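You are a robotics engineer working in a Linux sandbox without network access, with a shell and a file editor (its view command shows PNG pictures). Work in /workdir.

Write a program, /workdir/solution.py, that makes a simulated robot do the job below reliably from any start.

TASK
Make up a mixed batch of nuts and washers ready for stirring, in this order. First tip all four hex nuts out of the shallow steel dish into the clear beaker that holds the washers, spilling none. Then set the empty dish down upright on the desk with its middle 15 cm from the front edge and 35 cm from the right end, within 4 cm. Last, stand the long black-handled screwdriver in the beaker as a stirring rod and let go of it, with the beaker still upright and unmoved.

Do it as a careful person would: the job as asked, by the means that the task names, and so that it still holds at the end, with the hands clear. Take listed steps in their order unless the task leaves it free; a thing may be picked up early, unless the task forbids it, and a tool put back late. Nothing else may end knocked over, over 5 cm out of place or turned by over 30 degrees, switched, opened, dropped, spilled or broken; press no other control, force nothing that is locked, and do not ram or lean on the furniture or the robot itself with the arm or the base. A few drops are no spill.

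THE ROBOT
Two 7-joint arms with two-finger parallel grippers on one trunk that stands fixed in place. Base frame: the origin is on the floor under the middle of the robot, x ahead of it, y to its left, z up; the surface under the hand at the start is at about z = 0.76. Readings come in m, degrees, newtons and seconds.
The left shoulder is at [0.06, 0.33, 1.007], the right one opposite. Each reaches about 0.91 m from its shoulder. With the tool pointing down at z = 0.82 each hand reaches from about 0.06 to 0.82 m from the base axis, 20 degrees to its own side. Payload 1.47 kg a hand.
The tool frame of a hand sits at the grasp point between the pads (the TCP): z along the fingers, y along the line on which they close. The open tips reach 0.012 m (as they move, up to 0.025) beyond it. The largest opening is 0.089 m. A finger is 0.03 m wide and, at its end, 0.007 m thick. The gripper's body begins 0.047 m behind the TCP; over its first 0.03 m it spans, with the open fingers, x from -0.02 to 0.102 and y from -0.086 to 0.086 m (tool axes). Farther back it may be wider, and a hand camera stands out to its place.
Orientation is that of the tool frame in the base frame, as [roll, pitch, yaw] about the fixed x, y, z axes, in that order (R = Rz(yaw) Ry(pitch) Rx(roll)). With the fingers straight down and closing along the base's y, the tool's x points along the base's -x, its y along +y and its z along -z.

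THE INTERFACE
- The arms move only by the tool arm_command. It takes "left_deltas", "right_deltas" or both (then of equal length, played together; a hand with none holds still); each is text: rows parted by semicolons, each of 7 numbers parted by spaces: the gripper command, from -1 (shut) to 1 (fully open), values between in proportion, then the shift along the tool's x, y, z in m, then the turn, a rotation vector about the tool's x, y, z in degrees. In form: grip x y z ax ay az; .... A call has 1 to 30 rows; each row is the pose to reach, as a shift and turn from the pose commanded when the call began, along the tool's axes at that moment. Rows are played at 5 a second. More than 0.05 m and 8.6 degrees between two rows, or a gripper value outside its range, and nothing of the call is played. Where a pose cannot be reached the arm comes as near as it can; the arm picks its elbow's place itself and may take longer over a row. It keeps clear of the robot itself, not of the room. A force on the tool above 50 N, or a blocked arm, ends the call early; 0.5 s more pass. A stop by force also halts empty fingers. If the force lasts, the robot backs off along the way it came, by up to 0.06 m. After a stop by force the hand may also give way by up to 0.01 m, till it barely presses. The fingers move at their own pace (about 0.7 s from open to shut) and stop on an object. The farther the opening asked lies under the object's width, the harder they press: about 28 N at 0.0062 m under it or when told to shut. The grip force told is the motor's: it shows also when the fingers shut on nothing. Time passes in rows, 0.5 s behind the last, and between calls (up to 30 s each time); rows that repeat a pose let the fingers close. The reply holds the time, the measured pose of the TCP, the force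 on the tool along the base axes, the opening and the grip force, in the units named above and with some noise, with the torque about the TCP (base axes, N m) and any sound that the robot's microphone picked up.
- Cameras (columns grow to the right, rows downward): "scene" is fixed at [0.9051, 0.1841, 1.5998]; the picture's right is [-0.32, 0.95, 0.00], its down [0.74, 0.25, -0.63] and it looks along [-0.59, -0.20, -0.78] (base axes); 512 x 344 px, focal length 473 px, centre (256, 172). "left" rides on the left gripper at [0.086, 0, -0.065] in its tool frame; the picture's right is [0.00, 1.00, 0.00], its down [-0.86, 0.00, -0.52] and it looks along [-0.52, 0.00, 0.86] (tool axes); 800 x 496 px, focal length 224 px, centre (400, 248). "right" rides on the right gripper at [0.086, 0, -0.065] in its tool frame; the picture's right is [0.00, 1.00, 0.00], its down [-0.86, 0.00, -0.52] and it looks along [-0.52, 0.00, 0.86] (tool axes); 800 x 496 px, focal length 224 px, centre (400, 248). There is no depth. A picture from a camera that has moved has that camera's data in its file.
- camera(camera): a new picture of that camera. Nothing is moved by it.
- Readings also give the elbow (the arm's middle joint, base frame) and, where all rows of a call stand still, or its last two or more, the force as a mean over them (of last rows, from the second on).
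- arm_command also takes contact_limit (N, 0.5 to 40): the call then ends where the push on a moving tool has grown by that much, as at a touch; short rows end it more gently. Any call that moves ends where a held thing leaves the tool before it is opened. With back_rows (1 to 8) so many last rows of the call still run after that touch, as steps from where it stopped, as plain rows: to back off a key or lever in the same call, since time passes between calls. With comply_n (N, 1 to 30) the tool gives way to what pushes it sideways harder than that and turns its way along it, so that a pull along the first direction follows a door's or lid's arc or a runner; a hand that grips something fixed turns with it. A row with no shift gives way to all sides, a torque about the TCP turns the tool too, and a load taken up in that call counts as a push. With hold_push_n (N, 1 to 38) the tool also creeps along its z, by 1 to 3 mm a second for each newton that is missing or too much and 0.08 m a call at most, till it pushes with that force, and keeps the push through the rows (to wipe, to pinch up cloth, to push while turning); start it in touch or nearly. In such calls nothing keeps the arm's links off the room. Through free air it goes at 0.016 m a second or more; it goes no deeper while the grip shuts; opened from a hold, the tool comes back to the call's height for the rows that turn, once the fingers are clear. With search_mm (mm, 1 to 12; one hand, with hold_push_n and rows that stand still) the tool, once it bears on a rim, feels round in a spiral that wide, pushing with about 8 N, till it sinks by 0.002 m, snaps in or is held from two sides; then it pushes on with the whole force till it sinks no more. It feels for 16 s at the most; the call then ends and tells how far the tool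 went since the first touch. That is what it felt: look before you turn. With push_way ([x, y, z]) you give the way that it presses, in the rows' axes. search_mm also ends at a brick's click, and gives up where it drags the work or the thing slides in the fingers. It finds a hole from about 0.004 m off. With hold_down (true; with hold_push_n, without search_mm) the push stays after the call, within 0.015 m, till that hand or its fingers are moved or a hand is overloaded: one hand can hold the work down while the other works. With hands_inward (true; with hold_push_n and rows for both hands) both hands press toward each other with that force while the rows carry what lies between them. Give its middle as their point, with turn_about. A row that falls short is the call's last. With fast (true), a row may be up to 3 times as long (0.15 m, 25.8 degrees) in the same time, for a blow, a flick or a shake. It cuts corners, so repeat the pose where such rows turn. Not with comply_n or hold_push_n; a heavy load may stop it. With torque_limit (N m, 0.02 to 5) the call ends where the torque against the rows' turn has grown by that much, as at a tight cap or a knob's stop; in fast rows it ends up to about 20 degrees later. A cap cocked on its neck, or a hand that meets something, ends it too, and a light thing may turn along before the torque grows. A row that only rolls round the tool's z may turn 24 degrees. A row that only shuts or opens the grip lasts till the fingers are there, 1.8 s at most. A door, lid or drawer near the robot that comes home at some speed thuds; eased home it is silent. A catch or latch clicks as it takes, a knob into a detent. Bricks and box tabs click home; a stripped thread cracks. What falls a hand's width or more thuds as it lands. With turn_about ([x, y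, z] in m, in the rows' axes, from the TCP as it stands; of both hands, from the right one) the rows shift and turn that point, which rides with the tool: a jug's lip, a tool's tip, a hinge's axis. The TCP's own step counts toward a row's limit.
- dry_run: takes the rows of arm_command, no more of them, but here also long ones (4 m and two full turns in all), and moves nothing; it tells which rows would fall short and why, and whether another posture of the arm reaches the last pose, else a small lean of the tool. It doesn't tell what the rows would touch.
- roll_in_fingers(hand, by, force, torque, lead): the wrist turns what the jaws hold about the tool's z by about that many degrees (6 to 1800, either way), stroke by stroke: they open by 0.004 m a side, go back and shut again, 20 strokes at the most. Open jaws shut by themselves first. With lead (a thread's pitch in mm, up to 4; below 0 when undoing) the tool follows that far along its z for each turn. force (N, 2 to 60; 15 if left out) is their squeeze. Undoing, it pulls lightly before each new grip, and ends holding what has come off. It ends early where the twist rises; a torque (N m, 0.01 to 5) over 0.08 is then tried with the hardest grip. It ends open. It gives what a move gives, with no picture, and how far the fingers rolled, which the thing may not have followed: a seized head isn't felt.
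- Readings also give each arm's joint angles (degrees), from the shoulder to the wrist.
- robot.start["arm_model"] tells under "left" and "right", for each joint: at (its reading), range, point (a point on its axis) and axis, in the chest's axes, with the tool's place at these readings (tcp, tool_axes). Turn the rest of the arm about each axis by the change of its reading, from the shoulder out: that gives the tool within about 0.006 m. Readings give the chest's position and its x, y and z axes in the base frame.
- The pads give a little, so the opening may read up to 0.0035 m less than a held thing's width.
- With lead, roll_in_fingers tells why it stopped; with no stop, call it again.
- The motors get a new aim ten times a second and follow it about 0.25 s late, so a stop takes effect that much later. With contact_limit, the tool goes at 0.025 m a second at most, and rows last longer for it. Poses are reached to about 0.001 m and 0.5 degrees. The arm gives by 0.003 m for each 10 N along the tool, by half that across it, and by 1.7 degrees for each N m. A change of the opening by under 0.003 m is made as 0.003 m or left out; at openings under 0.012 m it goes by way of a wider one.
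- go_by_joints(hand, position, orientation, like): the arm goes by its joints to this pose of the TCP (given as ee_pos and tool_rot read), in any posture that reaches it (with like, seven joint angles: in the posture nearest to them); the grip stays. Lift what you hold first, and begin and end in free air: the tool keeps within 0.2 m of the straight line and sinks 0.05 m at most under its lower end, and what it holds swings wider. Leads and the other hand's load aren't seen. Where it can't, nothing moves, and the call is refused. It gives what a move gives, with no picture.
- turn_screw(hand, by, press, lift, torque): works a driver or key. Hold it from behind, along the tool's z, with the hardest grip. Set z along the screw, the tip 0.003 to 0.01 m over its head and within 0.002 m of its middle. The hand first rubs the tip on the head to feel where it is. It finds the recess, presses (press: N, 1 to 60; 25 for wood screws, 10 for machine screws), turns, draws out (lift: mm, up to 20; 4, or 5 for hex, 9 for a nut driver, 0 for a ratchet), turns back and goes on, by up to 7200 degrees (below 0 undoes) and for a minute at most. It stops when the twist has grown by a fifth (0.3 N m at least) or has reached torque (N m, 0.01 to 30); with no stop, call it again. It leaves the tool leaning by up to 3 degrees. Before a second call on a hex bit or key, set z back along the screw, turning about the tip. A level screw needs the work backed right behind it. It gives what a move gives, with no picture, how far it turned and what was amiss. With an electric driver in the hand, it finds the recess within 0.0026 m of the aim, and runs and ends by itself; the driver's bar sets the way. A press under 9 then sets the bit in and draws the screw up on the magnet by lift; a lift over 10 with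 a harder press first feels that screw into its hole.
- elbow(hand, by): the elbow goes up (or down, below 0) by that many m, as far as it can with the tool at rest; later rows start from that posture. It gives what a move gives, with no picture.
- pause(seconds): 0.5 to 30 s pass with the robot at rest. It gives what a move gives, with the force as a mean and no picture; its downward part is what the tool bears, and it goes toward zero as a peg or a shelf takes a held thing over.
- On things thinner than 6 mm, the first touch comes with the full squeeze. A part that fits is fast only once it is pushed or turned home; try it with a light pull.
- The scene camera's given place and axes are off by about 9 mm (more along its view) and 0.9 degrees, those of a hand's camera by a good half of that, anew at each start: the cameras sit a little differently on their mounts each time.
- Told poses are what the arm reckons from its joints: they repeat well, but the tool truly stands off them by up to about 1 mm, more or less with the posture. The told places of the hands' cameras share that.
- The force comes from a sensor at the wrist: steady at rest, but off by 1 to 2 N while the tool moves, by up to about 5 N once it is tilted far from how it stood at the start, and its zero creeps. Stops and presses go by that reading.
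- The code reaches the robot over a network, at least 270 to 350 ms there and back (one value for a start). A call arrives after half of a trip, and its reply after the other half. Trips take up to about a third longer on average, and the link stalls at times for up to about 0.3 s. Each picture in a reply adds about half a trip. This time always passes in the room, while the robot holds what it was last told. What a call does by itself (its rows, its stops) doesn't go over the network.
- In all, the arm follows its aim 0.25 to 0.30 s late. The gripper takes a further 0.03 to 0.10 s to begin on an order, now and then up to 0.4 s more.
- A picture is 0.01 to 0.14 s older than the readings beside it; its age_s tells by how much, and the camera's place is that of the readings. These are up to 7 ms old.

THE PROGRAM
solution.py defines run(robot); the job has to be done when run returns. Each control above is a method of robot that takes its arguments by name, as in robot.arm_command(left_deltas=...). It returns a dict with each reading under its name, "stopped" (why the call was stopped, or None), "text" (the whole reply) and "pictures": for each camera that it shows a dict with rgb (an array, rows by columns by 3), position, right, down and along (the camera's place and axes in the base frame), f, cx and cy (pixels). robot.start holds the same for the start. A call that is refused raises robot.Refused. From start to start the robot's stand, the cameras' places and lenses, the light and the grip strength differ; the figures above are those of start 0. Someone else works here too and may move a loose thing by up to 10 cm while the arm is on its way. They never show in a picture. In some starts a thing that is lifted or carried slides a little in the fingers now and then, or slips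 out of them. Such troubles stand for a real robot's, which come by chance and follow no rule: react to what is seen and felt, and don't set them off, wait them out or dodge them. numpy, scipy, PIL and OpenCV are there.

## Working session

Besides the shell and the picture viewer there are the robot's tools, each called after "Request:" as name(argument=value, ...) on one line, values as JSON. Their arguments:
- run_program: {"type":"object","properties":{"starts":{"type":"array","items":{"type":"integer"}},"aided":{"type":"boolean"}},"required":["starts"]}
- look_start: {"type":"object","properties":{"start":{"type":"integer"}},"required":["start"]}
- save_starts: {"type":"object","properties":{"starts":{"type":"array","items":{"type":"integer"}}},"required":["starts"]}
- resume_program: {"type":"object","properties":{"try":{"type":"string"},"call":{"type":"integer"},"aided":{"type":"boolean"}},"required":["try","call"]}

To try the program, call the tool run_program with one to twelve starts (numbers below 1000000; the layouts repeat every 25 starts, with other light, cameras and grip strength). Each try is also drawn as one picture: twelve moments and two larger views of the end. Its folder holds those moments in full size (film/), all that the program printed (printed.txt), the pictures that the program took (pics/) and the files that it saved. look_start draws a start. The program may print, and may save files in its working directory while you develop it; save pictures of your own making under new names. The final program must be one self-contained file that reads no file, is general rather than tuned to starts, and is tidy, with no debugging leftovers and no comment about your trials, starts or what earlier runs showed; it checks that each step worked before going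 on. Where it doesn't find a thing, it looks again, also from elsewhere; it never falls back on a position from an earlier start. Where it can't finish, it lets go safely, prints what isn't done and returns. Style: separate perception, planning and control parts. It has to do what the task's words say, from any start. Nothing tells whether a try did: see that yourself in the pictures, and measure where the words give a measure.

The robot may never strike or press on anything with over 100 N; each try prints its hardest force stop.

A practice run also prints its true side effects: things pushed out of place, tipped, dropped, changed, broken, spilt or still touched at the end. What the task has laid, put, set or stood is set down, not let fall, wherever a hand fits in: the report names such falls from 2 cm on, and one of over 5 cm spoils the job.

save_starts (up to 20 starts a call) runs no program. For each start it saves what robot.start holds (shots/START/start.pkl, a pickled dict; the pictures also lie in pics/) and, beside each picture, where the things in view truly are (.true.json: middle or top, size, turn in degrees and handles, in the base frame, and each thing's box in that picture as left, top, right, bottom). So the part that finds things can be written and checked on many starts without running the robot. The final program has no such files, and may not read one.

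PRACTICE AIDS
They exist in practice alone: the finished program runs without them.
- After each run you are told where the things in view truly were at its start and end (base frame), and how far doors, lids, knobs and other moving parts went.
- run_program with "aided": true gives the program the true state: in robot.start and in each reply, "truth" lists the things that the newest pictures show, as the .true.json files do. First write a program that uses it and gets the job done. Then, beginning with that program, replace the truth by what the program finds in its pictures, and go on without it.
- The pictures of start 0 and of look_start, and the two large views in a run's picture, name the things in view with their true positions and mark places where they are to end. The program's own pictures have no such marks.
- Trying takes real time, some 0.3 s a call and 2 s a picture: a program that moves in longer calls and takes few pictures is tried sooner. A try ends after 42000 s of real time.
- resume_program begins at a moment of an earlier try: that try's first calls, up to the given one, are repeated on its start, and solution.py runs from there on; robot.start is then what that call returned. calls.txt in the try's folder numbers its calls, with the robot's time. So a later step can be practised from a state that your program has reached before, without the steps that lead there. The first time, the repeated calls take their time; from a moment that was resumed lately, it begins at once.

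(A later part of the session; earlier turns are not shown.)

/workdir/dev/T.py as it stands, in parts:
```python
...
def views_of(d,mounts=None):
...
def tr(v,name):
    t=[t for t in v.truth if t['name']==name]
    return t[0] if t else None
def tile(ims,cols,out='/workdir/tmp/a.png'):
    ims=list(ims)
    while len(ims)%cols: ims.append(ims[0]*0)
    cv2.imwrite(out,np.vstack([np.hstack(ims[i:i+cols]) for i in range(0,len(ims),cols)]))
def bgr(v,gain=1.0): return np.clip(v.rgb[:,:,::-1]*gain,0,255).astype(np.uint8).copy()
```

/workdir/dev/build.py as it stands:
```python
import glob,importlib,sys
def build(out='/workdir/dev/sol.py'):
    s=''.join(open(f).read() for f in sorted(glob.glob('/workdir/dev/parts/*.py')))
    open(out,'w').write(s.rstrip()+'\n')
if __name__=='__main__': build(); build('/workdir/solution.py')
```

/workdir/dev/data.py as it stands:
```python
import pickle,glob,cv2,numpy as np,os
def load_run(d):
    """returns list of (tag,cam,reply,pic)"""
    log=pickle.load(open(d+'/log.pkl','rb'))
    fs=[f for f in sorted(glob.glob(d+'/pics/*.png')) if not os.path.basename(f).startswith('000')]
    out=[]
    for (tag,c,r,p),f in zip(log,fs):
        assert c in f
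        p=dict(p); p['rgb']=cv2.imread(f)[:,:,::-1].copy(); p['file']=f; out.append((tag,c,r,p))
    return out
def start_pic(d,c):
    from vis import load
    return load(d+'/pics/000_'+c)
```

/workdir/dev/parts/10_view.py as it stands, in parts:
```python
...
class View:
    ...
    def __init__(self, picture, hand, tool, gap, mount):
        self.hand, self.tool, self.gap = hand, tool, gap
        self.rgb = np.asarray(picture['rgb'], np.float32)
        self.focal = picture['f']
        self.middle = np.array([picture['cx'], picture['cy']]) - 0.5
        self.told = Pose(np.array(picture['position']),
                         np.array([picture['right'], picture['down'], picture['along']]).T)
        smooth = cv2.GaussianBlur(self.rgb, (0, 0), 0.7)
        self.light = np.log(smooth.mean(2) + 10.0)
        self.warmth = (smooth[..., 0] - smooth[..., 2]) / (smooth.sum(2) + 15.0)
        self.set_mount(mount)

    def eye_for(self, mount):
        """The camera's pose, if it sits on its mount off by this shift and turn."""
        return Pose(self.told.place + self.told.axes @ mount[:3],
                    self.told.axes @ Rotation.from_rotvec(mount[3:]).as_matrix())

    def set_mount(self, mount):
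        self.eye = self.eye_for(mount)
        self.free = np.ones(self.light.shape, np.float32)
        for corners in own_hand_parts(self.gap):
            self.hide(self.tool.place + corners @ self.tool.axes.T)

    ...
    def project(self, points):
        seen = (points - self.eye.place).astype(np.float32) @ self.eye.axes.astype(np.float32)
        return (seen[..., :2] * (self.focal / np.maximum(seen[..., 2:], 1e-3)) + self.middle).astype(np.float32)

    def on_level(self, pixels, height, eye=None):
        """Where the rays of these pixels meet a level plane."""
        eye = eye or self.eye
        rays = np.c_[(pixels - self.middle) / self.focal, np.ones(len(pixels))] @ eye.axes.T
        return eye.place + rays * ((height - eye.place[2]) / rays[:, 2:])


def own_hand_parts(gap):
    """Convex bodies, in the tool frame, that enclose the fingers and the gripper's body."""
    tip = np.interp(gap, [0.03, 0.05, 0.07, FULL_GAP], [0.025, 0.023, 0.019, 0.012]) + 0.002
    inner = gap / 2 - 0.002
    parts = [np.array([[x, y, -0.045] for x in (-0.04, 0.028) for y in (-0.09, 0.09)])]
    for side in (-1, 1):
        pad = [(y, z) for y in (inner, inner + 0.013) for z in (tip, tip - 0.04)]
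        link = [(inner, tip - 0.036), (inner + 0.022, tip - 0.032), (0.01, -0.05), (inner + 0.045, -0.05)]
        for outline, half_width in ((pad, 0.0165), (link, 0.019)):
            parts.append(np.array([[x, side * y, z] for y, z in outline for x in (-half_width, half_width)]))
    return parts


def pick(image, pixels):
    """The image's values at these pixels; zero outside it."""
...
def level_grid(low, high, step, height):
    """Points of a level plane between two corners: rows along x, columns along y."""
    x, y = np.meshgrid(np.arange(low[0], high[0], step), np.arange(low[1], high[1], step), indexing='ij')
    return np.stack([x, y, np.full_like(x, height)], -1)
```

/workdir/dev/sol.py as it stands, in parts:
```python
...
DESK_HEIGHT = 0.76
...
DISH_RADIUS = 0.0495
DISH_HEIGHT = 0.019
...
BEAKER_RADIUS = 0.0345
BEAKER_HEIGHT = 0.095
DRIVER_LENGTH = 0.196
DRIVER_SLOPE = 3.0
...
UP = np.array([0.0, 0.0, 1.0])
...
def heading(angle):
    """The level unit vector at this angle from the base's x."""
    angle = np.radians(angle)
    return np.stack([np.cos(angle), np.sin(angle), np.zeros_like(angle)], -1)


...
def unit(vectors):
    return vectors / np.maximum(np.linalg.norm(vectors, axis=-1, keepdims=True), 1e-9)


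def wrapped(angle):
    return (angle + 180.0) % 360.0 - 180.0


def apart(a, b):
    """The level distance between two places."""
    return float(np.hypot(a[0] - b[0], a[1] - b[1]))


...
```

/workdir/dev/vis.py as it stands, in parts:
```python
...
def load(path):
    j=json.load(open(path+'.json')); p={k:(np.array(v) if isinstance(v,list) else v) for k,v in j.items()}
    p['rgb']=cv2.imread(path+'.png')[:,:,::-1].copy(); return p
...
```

```bash
cd /workdir/dev && cat > parts/12_calib.py <<'E'

# ---- The cameras' mounts, from the wood grain that several views share ------------------------------

def wood_warmth(views):
    """How warm the desk's colour shows under the hands."""
    values = []
    for view in views:
        pixels = view.project(level_grid(view.tool.place - 0.1, view.tool.place + 0.1, 0.005, DESK_HEIGHT))
        values.append(pick(view.warmth, pixels)[pick(view.free, pixels) > 0.99])
    return float(np.median(np.concatenate(values)))


def grain_map(view, grid, wood):
    """The fine grain of the desk's top on the grid, and where it shows as bare wood from near enough."""
    pixels = view.project(grid)
    light = pick(view.light, pixels)
    offset = grid - view.eye.place
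    near = np.hypot(offset[..., 0], offset[..., 1]) < -1.25 * offset[..., 2]
    bare = (pick(view.free * (view.warmth > 0.55 * wood), pixels) > 0.99) & near
    return cv2.GaussianBlur(light, (0, 0), 1.0) - cv2.GaussianBlur(light, (0, 0), 4.0), bare


def match_grain(first, second, reach, half=16):
    """Patches of one grain map found again in another: cell, shift, and how sharply the shift is known."""
    size = 2 * half + 1
    usable = cv2.blur((first[1] & second[1]).astype(np.float32), (size, size)) > 0.99
    edge = half + reach
    for i in range(edge, usable.shape[0] - edge, half + 4):
        for j in range(edge, usable.shape[1] - edge, half + 4):
            if not usable[i, j]:
                continue
            fit = cv2.matchTemplate(second[0][i - edge:i + edge + 1, j - edge:j + edge + 1],
                                    first[0][i - half:i + half + 1, j - half:j + half + 1], cv2.TM_CCOEFF_NORMED)
            a, b = np.unravel_index(fit.argmax(), fit.shape)
            if fit[a, b] < 0.55 or not (0 < a < 2 * reach and 0 < b < 2 * reach):
                continue
            top = fit[a - 1:a + 2, b - 1:b + 2]
            slope = np.array([top[2, 1] - top[0, 1], top[1, 2] - top[1, 0]]) / 2
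            twist = (top[2, 2] + top[0, 0] - top[2, 0] - top[0, 2]) / 4
            curve = -np.array([[top[2, 1] + top[0, 1] - 2 * top[1, 1], twist],
                               [twist, top[1, 2] + top[1, 0] - 2 * top[1, 1]]])
            if np.linalg.eigvalsh(curve)[0] > 0.01:
                shift = np.array([a, b]) - reach + np.linalg.solve(curve, slope)
                yield (i, j), shift, np.linalg.cholesky(curve / np.trace(curve)).T


def calibrate(views, wood):
    """Each camera's error on its mount, such that the grain agrees in all views, and how many patches agree."""
    step = 0.0015
    spread = np.array([0.005] * 3 + [0.008] * 3)
    eyes = np.array([view.eye.place for view in views])
    grid = level_grid(eyes.min(0) - 0.3, eyes.max(0) + 0.3, step, DESK_HEIGHT)

    def mounts_of(errors):
        return {'left': errors[:6] * spread, 'right': errors[6:] * spread}

    def misfit_mm(errors, pairs):
        mounts, parts = mounts_of(errors), []
        for a, b, pixels_a, pixels_b, weights in pairs:
            gaps = a.on_desk(pixels_a, mounts[a.hand]) - b.on_desk(pixels_b, mounts[b.hand])
            parts.append(np.einsum('nij,nj->ni', weights, gaps[:, :2]).ravel() * 1000)
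        return np.concatenate(parts)

    errors, agreeing = np.zeros(12), 0
    for reach, tolerance_mm in ((24, 2.0), (5, 0.4)):
        maps, pairs = [grain_map(view, grid, wood) for view in views], []
        for a, b in combinations(range(len(views)), 2):
            found = list(match_grain(maps[a], maps[b], reach))
            if found:
                points = np.array([grid[cell] for cell, _, _ in found])
                shifts = np.array([[*shift, 0.0] for _, shift, _ in found]) * step
                pairs.append((views[a], views[b], views[a].project(points), views[b].project(points + shifts),
                              np.array([weight for _, _, weight in found])))
        if not pairs:
            break
        for _ in range(5):
            trust = 1 / np.hypot(tolerance_mm, misfit_mm(errors, pairs))
            errors = least_squares(lambda e: np.r_[trust * misfit_mm(e, pairs), e], errors, max_nfev=4).x
        agreeing = int((np.abs(misfit_mm(errors, pairs)) < 0.5).sum()) // 2
        for view in views:
            view.set_mount(mounts_of(errors)[view.hand])
    return mounts_of(errors), agreeing

E
python3 - <<'E'
import re
s=open('parts/10_view.py').read()
a=s.index('    def on_level'); b=s.index('def own_hand_parts')
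s=s[:a]+'''    def on_desk(self, pixels, mount):
        """Where the rays of these pixels meet the desk's plane."""
        eye = self.eye_for(mount)
        rays = np.c_[(pixels - self.middle) / self.focal, np.ones(len(pixels))] @ eye.axes.T
        return eye.place + rays * ((DESK_HEIGHT - eye.place[2]) / rays[:, 2:])


'''+s[b:]
open('parts/10_view.py','w').write(s)
E
cat > t_cal.py <<'E'
from T import *
res={}
for s in range(9,21):
    V=views_of(f'/workdir/runs/006_start{s}')
    vs=[V[k] for k in('L1','L2','R1','R2')]
    w=wood_warmth(vs); m,n=calibrate(vs,w); print(n,end=' ')
    res[s]=(m,w)
pickle.dump(res,open('/workdir/tmp/cal.pkl','wb'))
E
python3 t_cal.py
cat >> T.py <<'E'
def cal(s):
    m,w=pickle.load(open('/workdir/tmp/cal.pkl','rb'))[s]
    return views_of(f'/workdir/runs/006_start{s}',m),w
def dots(im,v,P,col,z=1,off=(0,0)):
    for u in v.project(np.asarray(P,float).reshape(-1,3)):
        if np.abs(u).max()<3000: cv2.circle(im,tuple(int(round(x)) for x in (u-off+0.5)*z-0.5),1,col,-1)
def maskline(im,v,z=1,off=(0,0)):
    cs,_=cv2.findContours((v.free<0.5).astype(np.uint8),cv2.RETR_LIST,cv2.CHAIN_APPROX_NONE)
    cv2.polylines(im,[((c-off)*z).astype(np.int32) for c in cs],True,(255,255,0),1)
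def crop(v,x0,y0,x1,y1,z,gain=1.3): return cv2.resize(bgr(v,gain)[y0:y1,x0:x1],None,fx=z,fy=z,interpolation=cv2.INTER_CUBIC)
E
cat > t_ov.py <<'E'
from T import *
ims=[]
for s in (11,19,15):
    V,w=cal(s)
    for k in('bk','dish_pre'):
        v=V[k]; off=(150,100); z=1.4; im=crop(v,150,100,700,496,z,1.6); maskline(im,v,z,off)
        c=np.array(tr(V['R1'],'fuse dish')['centre']); c[2]=0.779
        dots(im,v,c+0.0495*heading(np.arange(0,360,15.)),(0,255,0),z,off)
        c=np.array(tr(V['R1'],'lab beaker')['centre'])-[0,.002,0]; c[2]=0.855
        dots(im,v,c+0.0345*heading(np.arange(0,360,20.)),(0,255,0),z,off)
        ims.append(im)
tile(ims,2)
E
python3 t_ov.py
```

```text
365 307 309 318 356 303 329 316 314 294 336 299 
```

View /workdir/tmp/a.png

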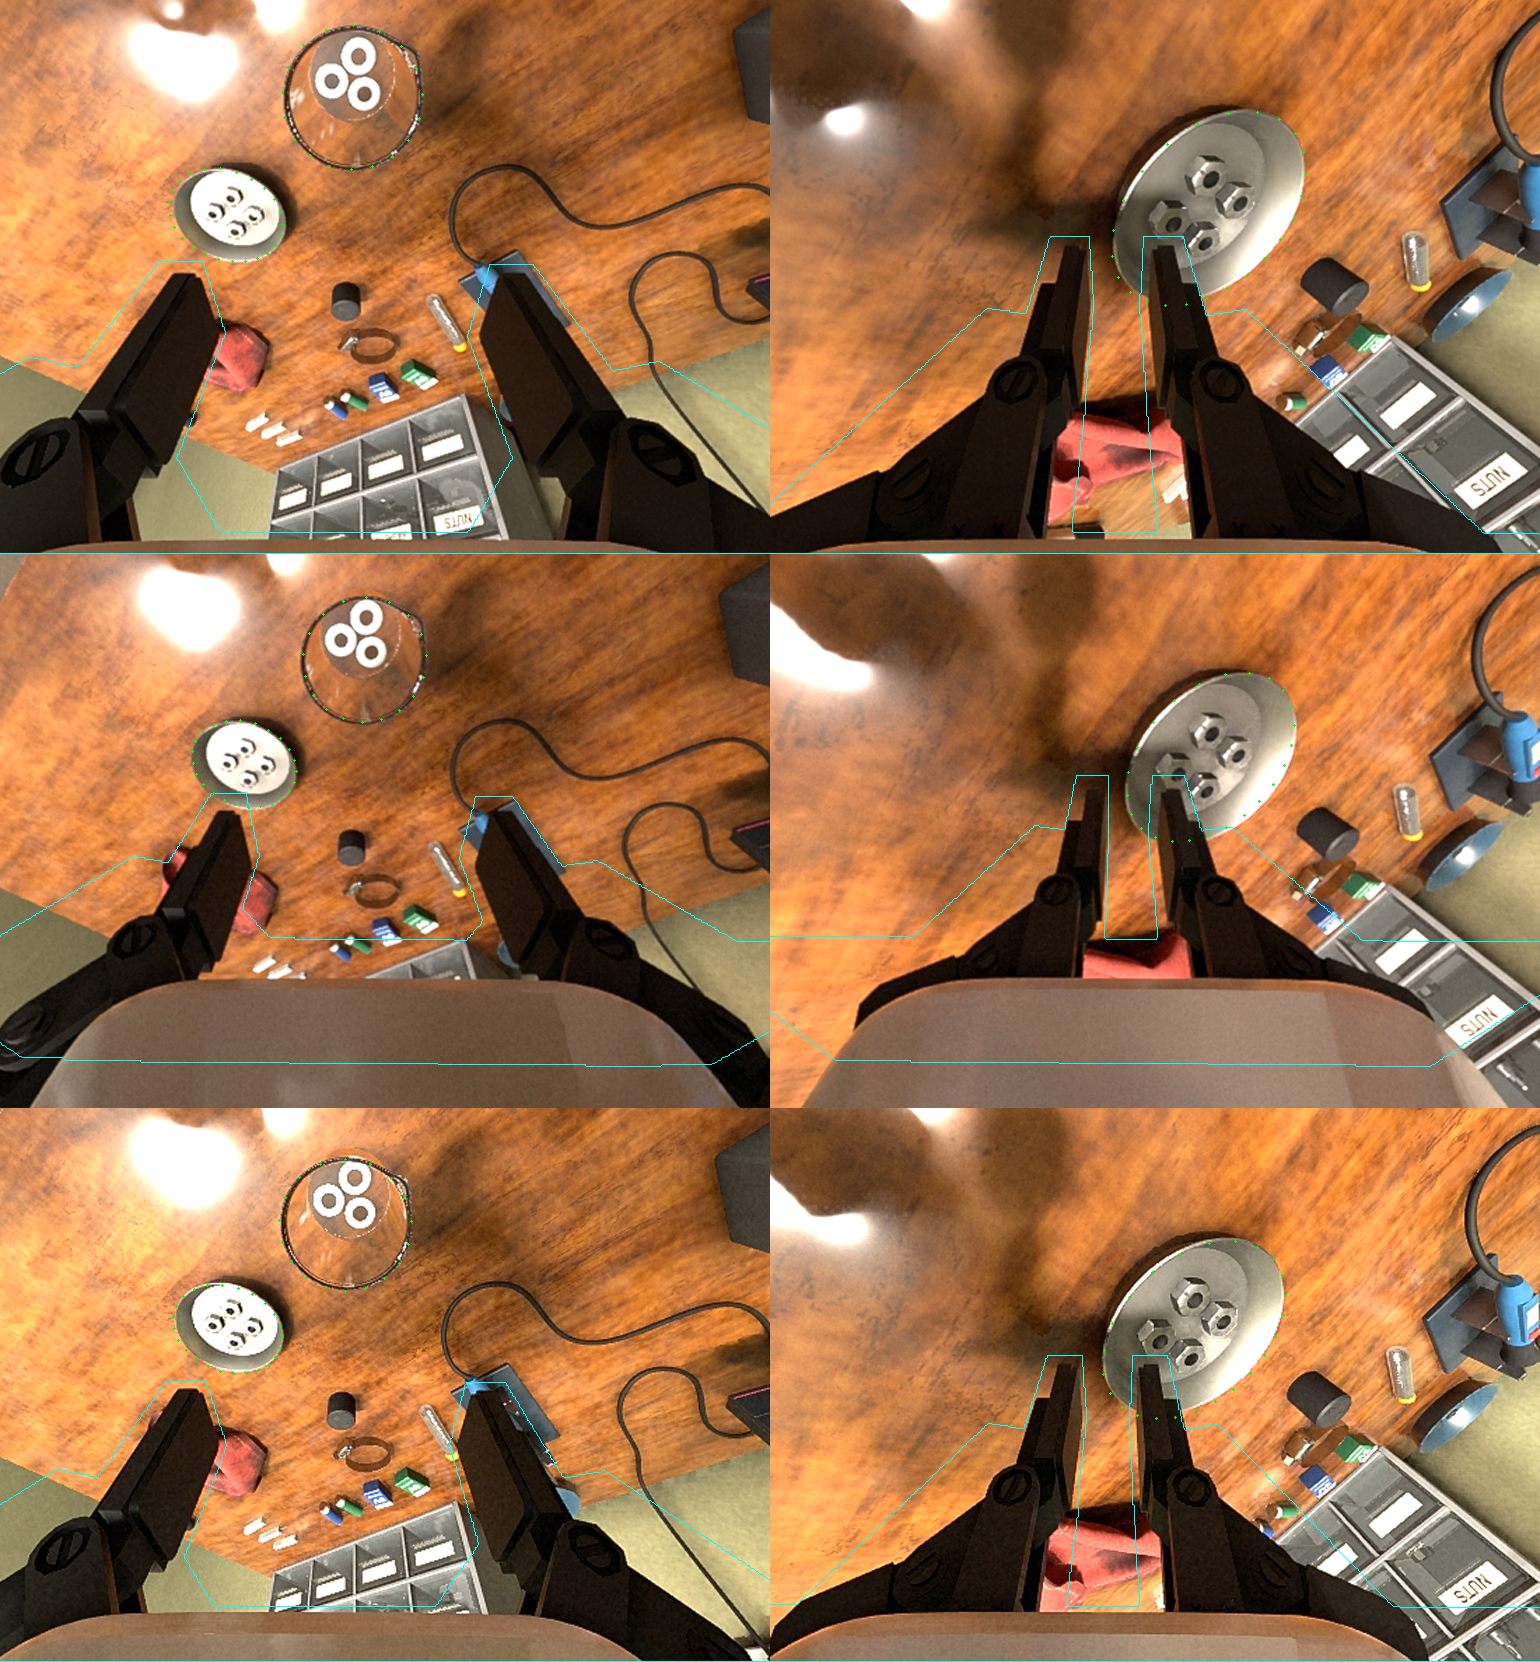

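```bash
cd /workdir/dev && python3 - <<'E'
s=open('parts/10_view.py').read()
s=s.replace("parts = [np.array([[x, y, -0.045] for x in (-0.04, 0.028) for y in (-0.09, 0.09)])]",
"parts = [np.array([[x, y, z] for x in (-0.04, 0.026) for y in (-0.09, 0.09) for z in (-0.045, -0.085)])]")
s=s.replace("""        self.warmth = (smooth[..., 0] - smooth[..., 2]) / (smooth.sum(2) + 15.0)
""","""        self.warmth = (smooth @ np.float32([1.0, -0.5, -0.5])) / (smooth.sum(2) + 15.0)
        self.edges = edge_tensor(self.light) + edge_tensor(2.5 * self.warmth)
""")
s=s.replace("def own_hand_parts","""def edge_tensor(image):
    \"\"\"Per pixel: the doubled-angle direction of the slope (two values) and its squared size.\"\"\"
    dx, dy = (cv2.Sobel(image, cv2.CV_32F, *order, scale=1 / 8) for order in ((1, 0), (0, 1)))
    return cv2.GaussianBlur(np.dstack([dx * dx - dy * dy, 2 * dx * dy, dx * dx + dy * dy]), (0, 0), 1.0)


def own_hand_parts""")
open('parts/10_view.py','w').write(s)
E
cat > parts/14_fit.py <<'E'

# ---- Matching shapes to views -----------------------------------------------------------------------

Match = namedtuple('Match', 'at score')
NO_MATCH = Match(None, -1.0)


def mean_seen(values, seen, least=0.4):
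    """The mean over the seen points (last axis); it shrinks where less than a share of them is seen."""
    return (values * seen).sum(-1) / np.maximum(seen.sum(-1), least * seen.shape[-1])


def edge_along(view, points, tangents, faint):
    """How clearly an edge runs along a curve, from -1 to 1 at each point, and which points are seen."""
    pixels = view.project(points)
    way = unit(view.project(points + 0.001 * tangents) - pixels)
    tensor = pick(view.edges, pixels)
    across = tensor[..., 0] * (way[..., 1] ** 2 - way[..., 0] ** 2) - tensor[..., 1] * 2 * way[..., 0] * way[..., 1]
    return across / (tensor[..., 2] + faint ** 2), pick(view.free, pixels) > 0.99


def woodiness(view, points, wood):
    """1 where the points show the desk's colour, 0 where they show grey, and which of them are seen."""
    pixels = view.project(points)
    return np.clip(pick(view.warmth, pixels) / (0.8 * wood), 0, 1), pick(view.free, pixels) > 0.99


def over_views(views, judge):
    """The mean of what several views say, each counting as far as it sees the thing."""
    def score(candidates):
        verdicts = [judge(view, candidates) for view in views]
        return (sum(value * share for value, share in verdicts)
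                / np.maximum(sum(share for _, share in verdicts), 0.4))
    return score


def best_near(score, start, reach, step):
    """The best candidate on a grid round the start, then on two finer ones."""
    at, reach, step = (np.array(value, float) for value in (start, reach, step))
    for _ in range(3):
        offsets = [np.arange(-round(r / s), round(r / s) + 1) * s for r, s in zip(reach, step)]
        candidates = at + np.stack(np.meshgrid(*offsets), -1).reshape(-1, len(at))
        scores = score(candidates)
        at, reach, step = candidates[scores.argmax()], np.minimum(reach, step), step / 2
    return Match(at, float(scores.max()))


def best_of(matches):
    return max(matches, key=lambda match: match.score, default=NO_MATCH)


class DeskMap:
    """The desk from above: how much like bare wood each cell looks, taken over all views that see it."""
    STEP = 0.003

    def __init__(self, views, wood, low, high, height=DESK_HEIGHT + 0.008):
        self.grid = level_grid(low, high, self.STEP, height)
        total, weights = 0.0, 0.0
        for view in views:
            value, seen = woodiness(view, self.grid, wood)
            glare = pick(view.light, view.project(self.grid)) > np.log(215.0)
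            weight = seen * np.where(glare, 0.1, 1.0) * unit(view.eye.place - self.grid)[..., 2] ** 2
            total, weights = total + weight * value, weights + weight
        self.seen = weights > 1e-3
        self.wood = np.where(self.seen, total / np.maximum(weights, 1e-3), 1.0).astype(np.float32)

    def standing_out(self, inside, border):
        """For each cell, how much less like wood a shape there is than its border."""
        x, y = np.mgrid[-30:31, -30:31] * self.STEP
        core, rim = inside(x, y), border(x, y)
        return cv2.filter2D(self.wood, -1, np.float32(rim / rim.sum() - core / core.sum()))

    def peaks(self, values, count):
        """The cells of the highest local maxima."""
        rows, columns = np.nonzero((values == cv2.dilate(values, np.ones((15, 15)))) & (values > 0.1))
        return [(rows[k], columns[k]) for k in np.argsort(-values[rows, columns])[:count]]

    def round_spots(self, radius, outside, count):
        values = self.standing_out(lambda x, y: np.hypot(x, y) < radius,
                                   lambda x, y: abs(np.hypot(x, y) - outside) < 0.005)
        return [self.grid[cell][:2] for cell in self.peaks(values, count)]

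    def bars(self, length, width, count):
        """Middle and heading of long spots."""
        angles, stack = np.arange(0, 180, 10), []
        for cos, sin, _ in heading(angles):
            def within(x, y, margin):
                return (abs(x * cos + y * sin) < length / 2 + margin) & (abs(y * cos - x * sin) < width / 2 + margin)
            stack.append(self.standing_out(lambda x, y: within(x, y, 0.0),
                                           lambda x, y: within(x, y, 0.018) & ~within(x, y, 0.008)))
        stack = np.array(stack)
        return [(self.grid[cell][:2], angles[stack[:, cell[0], cell[1]].argmax()])
                for cell in self.peaks(stack.max(0), count)]

E
cat > parts/16_things.py <<'E'

# ---- The desk ---------------------------------------------------------------------------------------

class Desk(namedtuple('Desk', 'corner inward leftward')):
    """The desk's front right corner and the directions from it along its two edges."""

    def place(self, from_front, from_right):
        return self.corner + from_front * self.inward + from_right * self.leftward


def wood_begins(chart, axis):
    """The points at which, along that axis of the map, seen ground gives way to a long stretch of wood."""
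    wood, seen, grid = (np.moveaxis(a, axis, 1) for a in (chart.wood, chart.seen, chart.grid))
    points = []
    for line, known, places in zip(wood > 0.55, seen, grid):
        runs = np.nonzero(np.convolve(line & known, np.ones(12), 'valid') == 12)[0]
        if len(runs) and runs[0] >= 4 and known[runs[0] - 4:runs[0]].all():
            points.append(places[runs[0], :2])
    return np.array(points).reshape(-1, 2)


def best_line(points, angles):
    """The line with a normal at one of these headings that most points lie on: heading, offset, count."""
    best = (0.0, 0.0, 0)
    for angle in angles if len(points) else ():
        offsets = points @ heading(angle)[:2]
        close = abs(offsets[:, None] - offsets) < 0.003
        members = close[close.sum(1).argmax()]
        if members.sum() > best[2]:
            best = (angle, offsets[members].mean() - DeskMap.STEP / 2, members.sum())
    return best


def find_desk(views, wood):
    chart = DeskMap(views, wood, (0.1, -0.9), (0.85, 0.6), DESK_HEIGHT)
    angle, front, front_count = best_line(wood_begins(chart, 0), np.arange(-25, 25, 0.25))
    _, end, end_count = best_line(wood_begins(chart, 1), [angle + 90])
    if front_count < 80 or end_count < 25:
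        return None
    inward, leftward = heading(angle)[:2], heading(angle + 90)[:2]
    return Desk(front * inward + end * leftward, inward, leftward)


# ---- The dish ---------------------------------------------------------------------------------------

RING = heading(np.arange(0.0, 360.0, 7.5))
RING_WAY = np.cross(UP, RING)


def at_height(places, height):
    """Level places as points this high over the desk, each with room for a curve round it."""
    return np.c_[places[:, :2], np.full(len(places), DESK_HEIGHT + height)][:, None]


def judge_rim(view, middles, outward, tangents, wood):
    """How much the view shows a steel rim round these middles, and the share of it in sight."""
    rim = middles + DISH_RADIUS * outward
    edge, seen = edge_along(view, rim, tangents, 0.15)
    step = woodiness(view, rim + 0.002 * outward, wood)[0] - woodiness(view, rim - 0.002 * outward, wood)[0]
    return mean_seen(edge + step, seen) / 2, seen.mean(-1)


def find_dish(views, wood, low, high):
    """The middle of the dish as it stands on the desk between two corners."""
    score = over_views(views, lambda view, at: judge_rim(view, at_height(at, DISH_HEIGHT), RING, RING_WAY, wood))
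    spots = DeskMap(views, wood, low, high, DESK_HEIGHT + DISH_HEIGHT).round_spots(0.046, 0.06, 5)
    return best_of(best_near(score, spot, (0.012, 0.012), (0.0015, 0.0015)) for spot in spots)


# ---- The beaker -------------------------------------------------------------------------------------

def judge_beaker(view, at, wood):
    """How much the view shows a thin glass rim over a patch of steel parts, and the share of it in sight."""
    edge, seen = edge_along(view, at_height(at, BEAKER_HEIGHT) + BEAKER_RADIUS * RING, RING_WAY, 0.06)
    floor = at_height(at, 0.005)
    parts, parts_seen = woodiness(view, floor + np.vstack([0.008 * RING[::4], 0.02 * RING[::2]]), wood)
    around, around_seen = woodiness(view, floor + 0.043 * RING[::2], wood)
    patch = mean_seen(1 - parts, parts_seen) - mean_seen(1 - around, around_seen)
    return mean_seen(edge, seen) * np.clip(0.4 + 1.5 * patch, 0.2, 1.0), seen.mean(-1)


def find_beaker(views, wood, low, high):
    """The place of the beaker's axis between two corners."""
    score = over_views(views, lambda view, at: judge_beaker(view, at, wood))
    spots = DeskMap(views, wood, low, high).round_spots(0.026, 0.045, 8)
    return best_of(best_near(score, spot, (0.015, 0.015), (0.0015, 0.0015)) for spot in spots)


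# ---- The screwdriver --------------------------------------------------------------------------------

HANDLE_PROFILE = np.array([(0.094, 0.0112), (0.104, 0.0095), (0.112, 0.009), (0.125, 0.0105), (0.145, 0.0122),
                           (0.17, 0.0135), (0.186, 0.013)])
HANDLE_STATIONS = np.linspace(0.095, 0.186, 14)[:, None]
HANDLE_RADII = np.interp(HANDLE_STATIONS, *HANDLE_PROFILE.T)
SHANK_STATIONS = np.linspace(0.006, 0.084, 12)[:, None]
HANDLE_MIDDLE = 0.145


def judge_driver(view, tips, axes, wood):
    """How much the view shows the screwdriver with these tips and axes, and the share of it in sight."""
    tips, axes = tips[:, None], axes[:, None]
    spine = tips + HANDLE_STATIONS * axes
    sideways = unit(np.cross(axes, spine - view.eye.place))
    outward = np.concatenate([sideways, -sideways], 1)
    outline = np.concatenate([spine, spine], 1) + np.vstack([HANDLE_RADII] * 2) * outward
    edge, seen = edge_along(view, outline, axes, 0.15)
    step = woodiness(view, outline + 0.002 * outward, wood)[0] - woodiness(view, outline - 0.002 * outward, wood)[0]
    shank, shank_seen = edge_along(view, tips + SHANK_STATIONS * axes, axes, 0.06)
    butt = np.array([-0.009, -0.006, -0.003, 0.003, 0.006, 0.009])[:, None]
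    colour, butt_seen = woodiness(view, tips + (DRIVER_LENGTH + butt) * axes, wood)
    end = 2 * mean_seen(colour * np.sign(butt[:, 0]), butt_seen, 1.0)
    return (0.25 * mean_seen(edge + step, seen) + 0.35 * mean_seen(shank, shank_seen) + 0.15 * end,
            (seen.mean(-1) + shank_seen.mean(-1)) / 2)


def lying_driver(at):
    """Tips and axes of a screwdriver that lies on the desk: middle of its handle and heading of its butt."""
    axes = heading(at[:, 2]) * np.cos(np.radians(DRIVER_SLOPE)) + UP * np.sin(np.radians(DRIVER_SLOPE))
    return at_height(at, 0.0118)[:, 0] - HANDLE_MIDDLE * axes, axes


def find_driver(views, wood, low, high):
    """The middle of the lying screwdriver's handle and the heading of its butt, between two corners."""
    score = over_views(views, lambda view, at: judge_driver(view, *lying_driver(at), wood))
    rough = []
    for spot, angle in DeskMap(views, wood, low, high, DESK_HEIGHT + 0.012).bars(0.1, 0.02, 5):
        for butt in (angle, angle + 180):
            frame = np.c_[heading(butt), heading(butt + 90), UP]

            def placed(offsets):
                return np.r_[spot, butt] + offsets @ frame.T
            match = best_near(lambda offsets: score(placed(offsets)), (0, 0, 0), (0.016, 0.004, 8), (0.004, 0.002, 2))
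            rough.append(Match(placed(match.at), match.score))
    return best_of(rough)

E
python3 t_cal.py; cat > t_det.py <<'E'
from T import *
LOW,HIGH=(0.25,-0.55),(0.85,0.55)
for s in range(9,21):
    V,w=cal(s); S=[V[k] for k in('L1','L2','R1','R2')]; T0=V['R1']
    t=time.time(); d=find_desk(S,w); t1=time.time()
    top=np.array(tr(T0,'desk front')['top'][:2]); 
    D=np.array(tr(T0,'fuse dish')['centre'][:2]); B=np.array(tr(T0,'lab beaker')['centre'][:2])-[0,.002]
    sd=tr(T0,'flat screwdriver'); H=np.r_[np.array(sd['centre'][:2])+0.048*heading(sd['yaw']+90.)[:2],sd['yaw']+90]
    a=find_dish(S,w,LOW,HIGH); t2=time.time(); b=find_beaker(S,w,LOW,HIGH); t3=time.time(); c=find_driver(S,w,LOW,HIGH); t4=time.time()
    f=lambda m,T: '%s %.2f'%(((m.at-T)*[1000,1000,1][:len(T)]).round(1),m.score)
    print(s,'w%.2f'%w,((d.place(.15,.35)-top-[.02,-.45])*1000).round(),f(a,D),f(b,B),f(c,H),np.diff([t,t1,t2,t3,t4]).round(1))
E
python3 t_det.py
```

```text
366 310 309 317 358 303 329 316 314 294 336 303 9 w0.21 [-4.  2.] [-4.   1.6] 0.62 [-2.  -0.1] 0.64 [ 0.6 -1.6 -2.5] 0.60 [0.1 0.1 0.1 0.3]
10 w0.21 [ 0. -1.] [0.9 0.6] 0.61 [0.3 0.8] 0.59 [-0.3  0.   0.5] 0.63 [0.1 0.1 0.1 0.3]
11 w0.21 [ 2. -1.] [0.1 3. ] 0.60 [-0.9  0.9] 0.59 [-2.4 -0.6 -1. ] 0.63 [0.1 0.1 0.1 0.3]
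12 w0.20 [-1. -0.] [-0.5  2.3] 0.59 [-0.4  0.1] 0.63 [-0.7 -2.1 -1.5] 0.63 [0.1 0.1 0.1 0.3]
13 w0.21 [-0.  1.] [-1.4  2.4] 0.65 [-1.2  1.4] 0.65 [-1.8 -0.3 -2. ] 0.58 [0.1 0.1 0.1 0.3]
14 w0.22 [-2. -7.] [-0.2 -0.1] 0.59 [-0.5  0. ] 0.57 [-0.2 -0.4  0. ] 0.62 [0.1 0.1 0.1 0.3]
15 w0.22 [-2. -0.] [-2.1  1.9] 0.62 [-1.2 -0.6] 0.64 [ 0.  -1.9 -1.5] 0.63 [0.1 0.1 0.1 0.3]
16 w0.23 [-3. -4.] [ 0.5 -0.1] 0.54 [0.3 1.1] 0.56 [0.4 1.4 0.5] 0.61 [0.1 0.1 0.1 0.3]
17 w0.20 [ 1. -4.] [0.5 1.5] 0.60 [ 0.3 -0.2] 0.56 [ 0.6 -0.6 -1.5] 0.64 [0.1 0.1 0.1 0.3]
18 w0.22 [-1. -1.] [-0.2  1. ] 0.62 [-1.2  0. ] 0.65 [-0.2 -0.4  0. ] 0.64 [0.1 0.1 0.1 0.3]
19 w0.23 [ -2. -10.] [0.1 0.8] 0.53 [-0.1  0.5] 0.52 [-1.1  1.2 -1.5] 0.59 [0.1 0.1 0.1 0.3]
20 w0.19 [ 0. -8.] [ 2.  -0.5] 0.60 [1.  1.9] 0.58 [0.4 1.4 0.5] 0.66 [0.1 0.1 0.1 0.3]
```

```bash
cd /workdir/dev && cat > t_det2.py <<'E'
from T import *
from collections import defaultdict
LOW,HIGH=(0.25,-0.55),(0.85,0.55)
allm=[]
orig=sol.best_of
def spy(ms):
    ms=list(ms); allm[:]=ms; return orig(ms)
sol.best_of=spy
R=defaultdict(list)
for s in range(9,21):
    V,w=cal(s); T0=V['R1']
    V['S']=None
    for name,fn,tags in (('fuse dish',find_dish,'S L1 R1 R2 bk dish_high dish_pre free bk2'),('lab beaker',find_beaker,'S L1 L2 R1 bk dish_high up bk2 sd_high sd_pre end'),('flat screwdriver',find_driver,'S L1 L2 R1 sd_high sd_pre back')):
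        for k in tags.split():
            if k not in V: continue
            vs=[V[q] for q in('L1','L2','R1','R2')] if k=='S' else [V[k]]
            t=tr(vs[0],name) or tr(T0,name)
            T=np.array(t['centre'][:2])
            if name=='lab beaker': T=T-[0,.002]
            if name=='flat screwdriver': T=np.r_[T+0.048*heading(t['yaw']+90.)[:2],t['yaw']+90]
            fn(vs,w,LOW,HIGH)
            good=orig([m for m in allm if apart(m.at,T)<0.012 and (len(T)==2 or abs(wrapped(m.at[2]-T[2]))<20)]); bad=orig([m for m in allm if apart(m.at,T)>=0.02 or (len(T)==3 and abs(wrapped(m.at[2]-T[2]))>20)])
            e=(good.at-T)*[1000,1000,1][:len(T)] if good.at is not None else T*np.nan
            R[name,k].append((good.score,bad.score,*e))
for k,v in R.items():
    v=np.array(v); print('%-28s'%str(k),'true min %.2f med %.2f false max %.2f'%(v[:,0].min(),np.median(v[:,0]),v[:,1].max()),'miss',np.isnan(v[:,2]).sum(),'mean',np.nanmean(v[:,2:],0).round(1),'sd',np.nanstd(v[:,2:],0).round(1),'max',np.nanmax(abs(v[:,2:]),0).round(1))
E
python3 t_det2.py 2>&1 | grep -v Warn
```

```text
('fuse dish', 'S')           true min 0.53 med 0.60 false max 0.18 miss 0 mean [-0.4  1.2] sd [1.5 1.1] max [4. 3.]
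('fuse dish', 'L1')          true min 0.55 med 0.64 false max 0.24 miss 0 mean [-0.6  1.8] sd [1.4 1. ] max [4.4 3.4]
('fuse dish', 'R1')          true min 0.49 med 0.60 false max 0.23 miss 0 mean [-0.7  1.2] sd [1.4 1. ] max [4.  2.6]
('fuse dish', 'R2')          true min 0.50 med 0.59 false max 0.21 miss 0 mean [-0.3  0.8] sd [1.5 1.1] max [4.  2.6]
('fuse dish', 'bk')          true min 0.55 med 0.62 false max 0.25 miss 0 mean [0.8 1.2] sd [1.3 1.8] max [2.5 3.8]
('fuse dish', 'dish_high')   true min 0.52 med 0.65 false max 0.22 miss 0 mean [-0.8  0.1] sd [1.1 0.6] max [3.2 1.1]
('fuse dish', 'dish_pre')    true min 0.49 med 0.67 false max 0.21 miss 0 mean [-0.6  0.1] sd [1.3 0.7] max [3.2 1.2]
('fuse dish', 'free')        true min 0.56 med 0.67 false max 0.19 miss 0 mean [-0.2  0.9] sd [1.1 1.3] max [3.  2.8]
('fuse dish', 'bk2')         true min 0.52 med 0.60 false max 0.19 miss 0 mean [0.9 1.3] sd [2.  2.5] max [4.1 5.8]
('lab beaker', 'S')          true min 0.52 med 0.59 false max 0.30 miss 0 mean [-0.5  0.5] sd [0.8 0.7] max [2.  1.9]
('lab beaker', 'L1')         true min 0.52 med 0.64 false max 0.52 miss 0 mean [-0.5  0.4] sd [0.8 0.6] max [1.6 1.6]
('lab beaker', 'L2')         true min -1.00 med 0.49 false max 0.34 miss 5 mean [0.6 1.7] sd [1.  0.9] max [2.6 3.5]
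('lab beaker', 'R1')         true min 0.42 med 0.56 false max 0.44 miss 0 mean [0.1 0.7] sd [1.1 1.1] max [2.  2.4]
('lab beaker', 'bk')         true min 0.65 med 0.75 false max 0.26 miss 0 mean [ 0.8 -0.7] sd [1.2 1.6] max [2.9 3.4]
('lab beaker', 'dish_high')  true min -1.00 med -0.13 false max 0.28 miss 6 mean [1.1 0.9] sd [0.9 1.3] max [2.5 2.6]
('lab beaker', 'up')         true min 0.77 med 0.85 false max 0.20 miss 0 mean [ 0.2 -0.3] sd [1. 1.] max [2.  2.1]
('lab beaker', 'bk2')        true min 0.62 med 0.76 false max 0.38 miss 0 mean [ 0.1 -0.4] sd [1.4 1.5] max [2.7 2.7]
('lab beaker', 'sd_high')    true min 0.51 med 0.61 false max 0.45 miss 0 mean [1.4 0.8] sd [1.5 2.3] max [3.3 3.9]
('lab beaker', 'sd_pre')     true min -1.00 med 0.73 false max 0.29 miss 1 mean [-0.8  1.1] sd [1.7 5.4] max [3.1 9.4]
('lab beaker', 'end')        true min 0.48 med 0.57 false max 0.45 miss 0 mean [-0.7 -0.5] sd [2.2 1. ] max [4.6 1.9]
('flat screwdriver', 'S')    true min 0.58 med 0.63 false max 0.54 miss 0 mean [-0.4 -0.3 -0.8] sd [0.9 1.2 1. ] max [2.4 2.1 2.5]
('flat screwdriver', 'L1')   true min 0.57 med 0.61 false max 0.55 miss 0 mean [-0.6 -0.3 -1.5] sd [1.  1.4 0.8] max [3.2 2.6 3. ]
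('flat screwdriver', 'L2')   true min 0.61 med 0.65 false max 0.57 miss 0 mean [-1.4 -0.8 -1.3] sd [0.8 1.  0.9] max [3.2 2.5 2.5]
('flat screwdriver', 'R1')   true min 0.60 med 0.64 false max 0.57 miss 0 mean [0.8 0.1 0.2] sd [1.1 1.4 0.5] max [2.1 2.3 0.5]
('flat screwdriver', 'sd_high') true min 0.52 med 0.55 false max 0.46 miss 0 mean [-4.1 -1.6 -1.9] sd [1.4 0.5 1. ] max [6.2 2.8 3. ]
('flat screwdriver', 'sd_pre') true min 0.50 med 0.52 false max 0.46 miss 0 mean [-5.8 -2.6 -1.9] sd [1.7 0.7 0.3] max [9.1 3.6 2.5]
('flat screwdriver', 'back') true min 0.64 med 0.68 false max 0.59 miss 0 mean [ 2.9 -0.5 -1.5] sd [1.3 0.6 0.3] max [4.2 2.1 2. ]
```

```bash
cd /workdir/dev && python3 - <<'E'
s=open('t_det2.py').read()
s=s.replace("            e=(good.at","            if bad.score>0.4 and name=='lab beaker' or bad.score>0.5 and s<11: print(s,name,k,(bad.at-T).round(3),round(bad.score,2),round(good.score,2))\n            e=(good.at").replace("for k,v in R.items():","for k,v in {}:")
exec(s)
ims=[]
for s in (15,20):
    V,w=cal(s)
    for k in('L2','sd_high','sd_pre','back'):
        v=V[k]; t=tr(v,'flat screwdriver'); T=np.r_[np.array(t['centre'][:2])+0.048*heading(t['yaw']+90.)[:2],t['yaw']+90]
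        m=find_driver([V[q] for q in('L1','L2','R1','R2')],w,LOW,HIGH)
        tip,ax=lying_driver(m.at[None]); tip,ax=tip[0],ax[0]
        c=v.project(tip+0.125*ax).astype(int); off=(c[0]-100,max(0,c[1]-100)); z=2
        im=crop(v,off[0],off[1],off[0]+200,off[1]+200,z*1.9,1.8); z*=1.9
        sp=tip+HANDLE_STATIONS*ax; side=unit(np.cross(ax,sp-v.eye.place))
        dots(im,v,np.vstack([sp+HANDLE_RADII*side,sp-HANDLE_RADII*side,tip,tip+0.09*ax,tip+DRIVER_LENGTH*ax]),(0,255,0),z,off); ims.append(cv2.resize(im,(400,400),interpolation=cv2.INTER_AREA) if 0 else im[:760,:760])
tile([ims[i] for i in (1,2,3,4)],2)
E
```

```text
9 flat screwdriver S [  0.275  -0.149 160.5  ] 0.5 0.6
9 flat screwdriver R1 [  0.274  -0.189 161.5  ] 0.51 0.64
9 flat screwdriver back [  0.283  -0.197 160.5  ] 0.59 0.68
10 lab beaker L1 [0.268 0.322] 0.41 0.59
10 lab beaker R1 [-0.014 -0.148] 0.44 0.57
10 flat screwdriver L2 [  0.279  -0.138 167.5  ] 0.57 0.65
11 lab beaker L1 [0.172 0.328] 0.52 0.65
13 lab beaker R1 [-0.23  0.  ] 0.42 0.61
13 lab beaker sd_high [-0.121  0.196] 0.45 0.62
15 lab beaker end [0.213 0.407] 0.45 0.6
17 lab beaker L1 [0.176 0.326] 0.5 0.67
20 lab beaker L1 [0.273 0.36 ] 0.49 0.52
```

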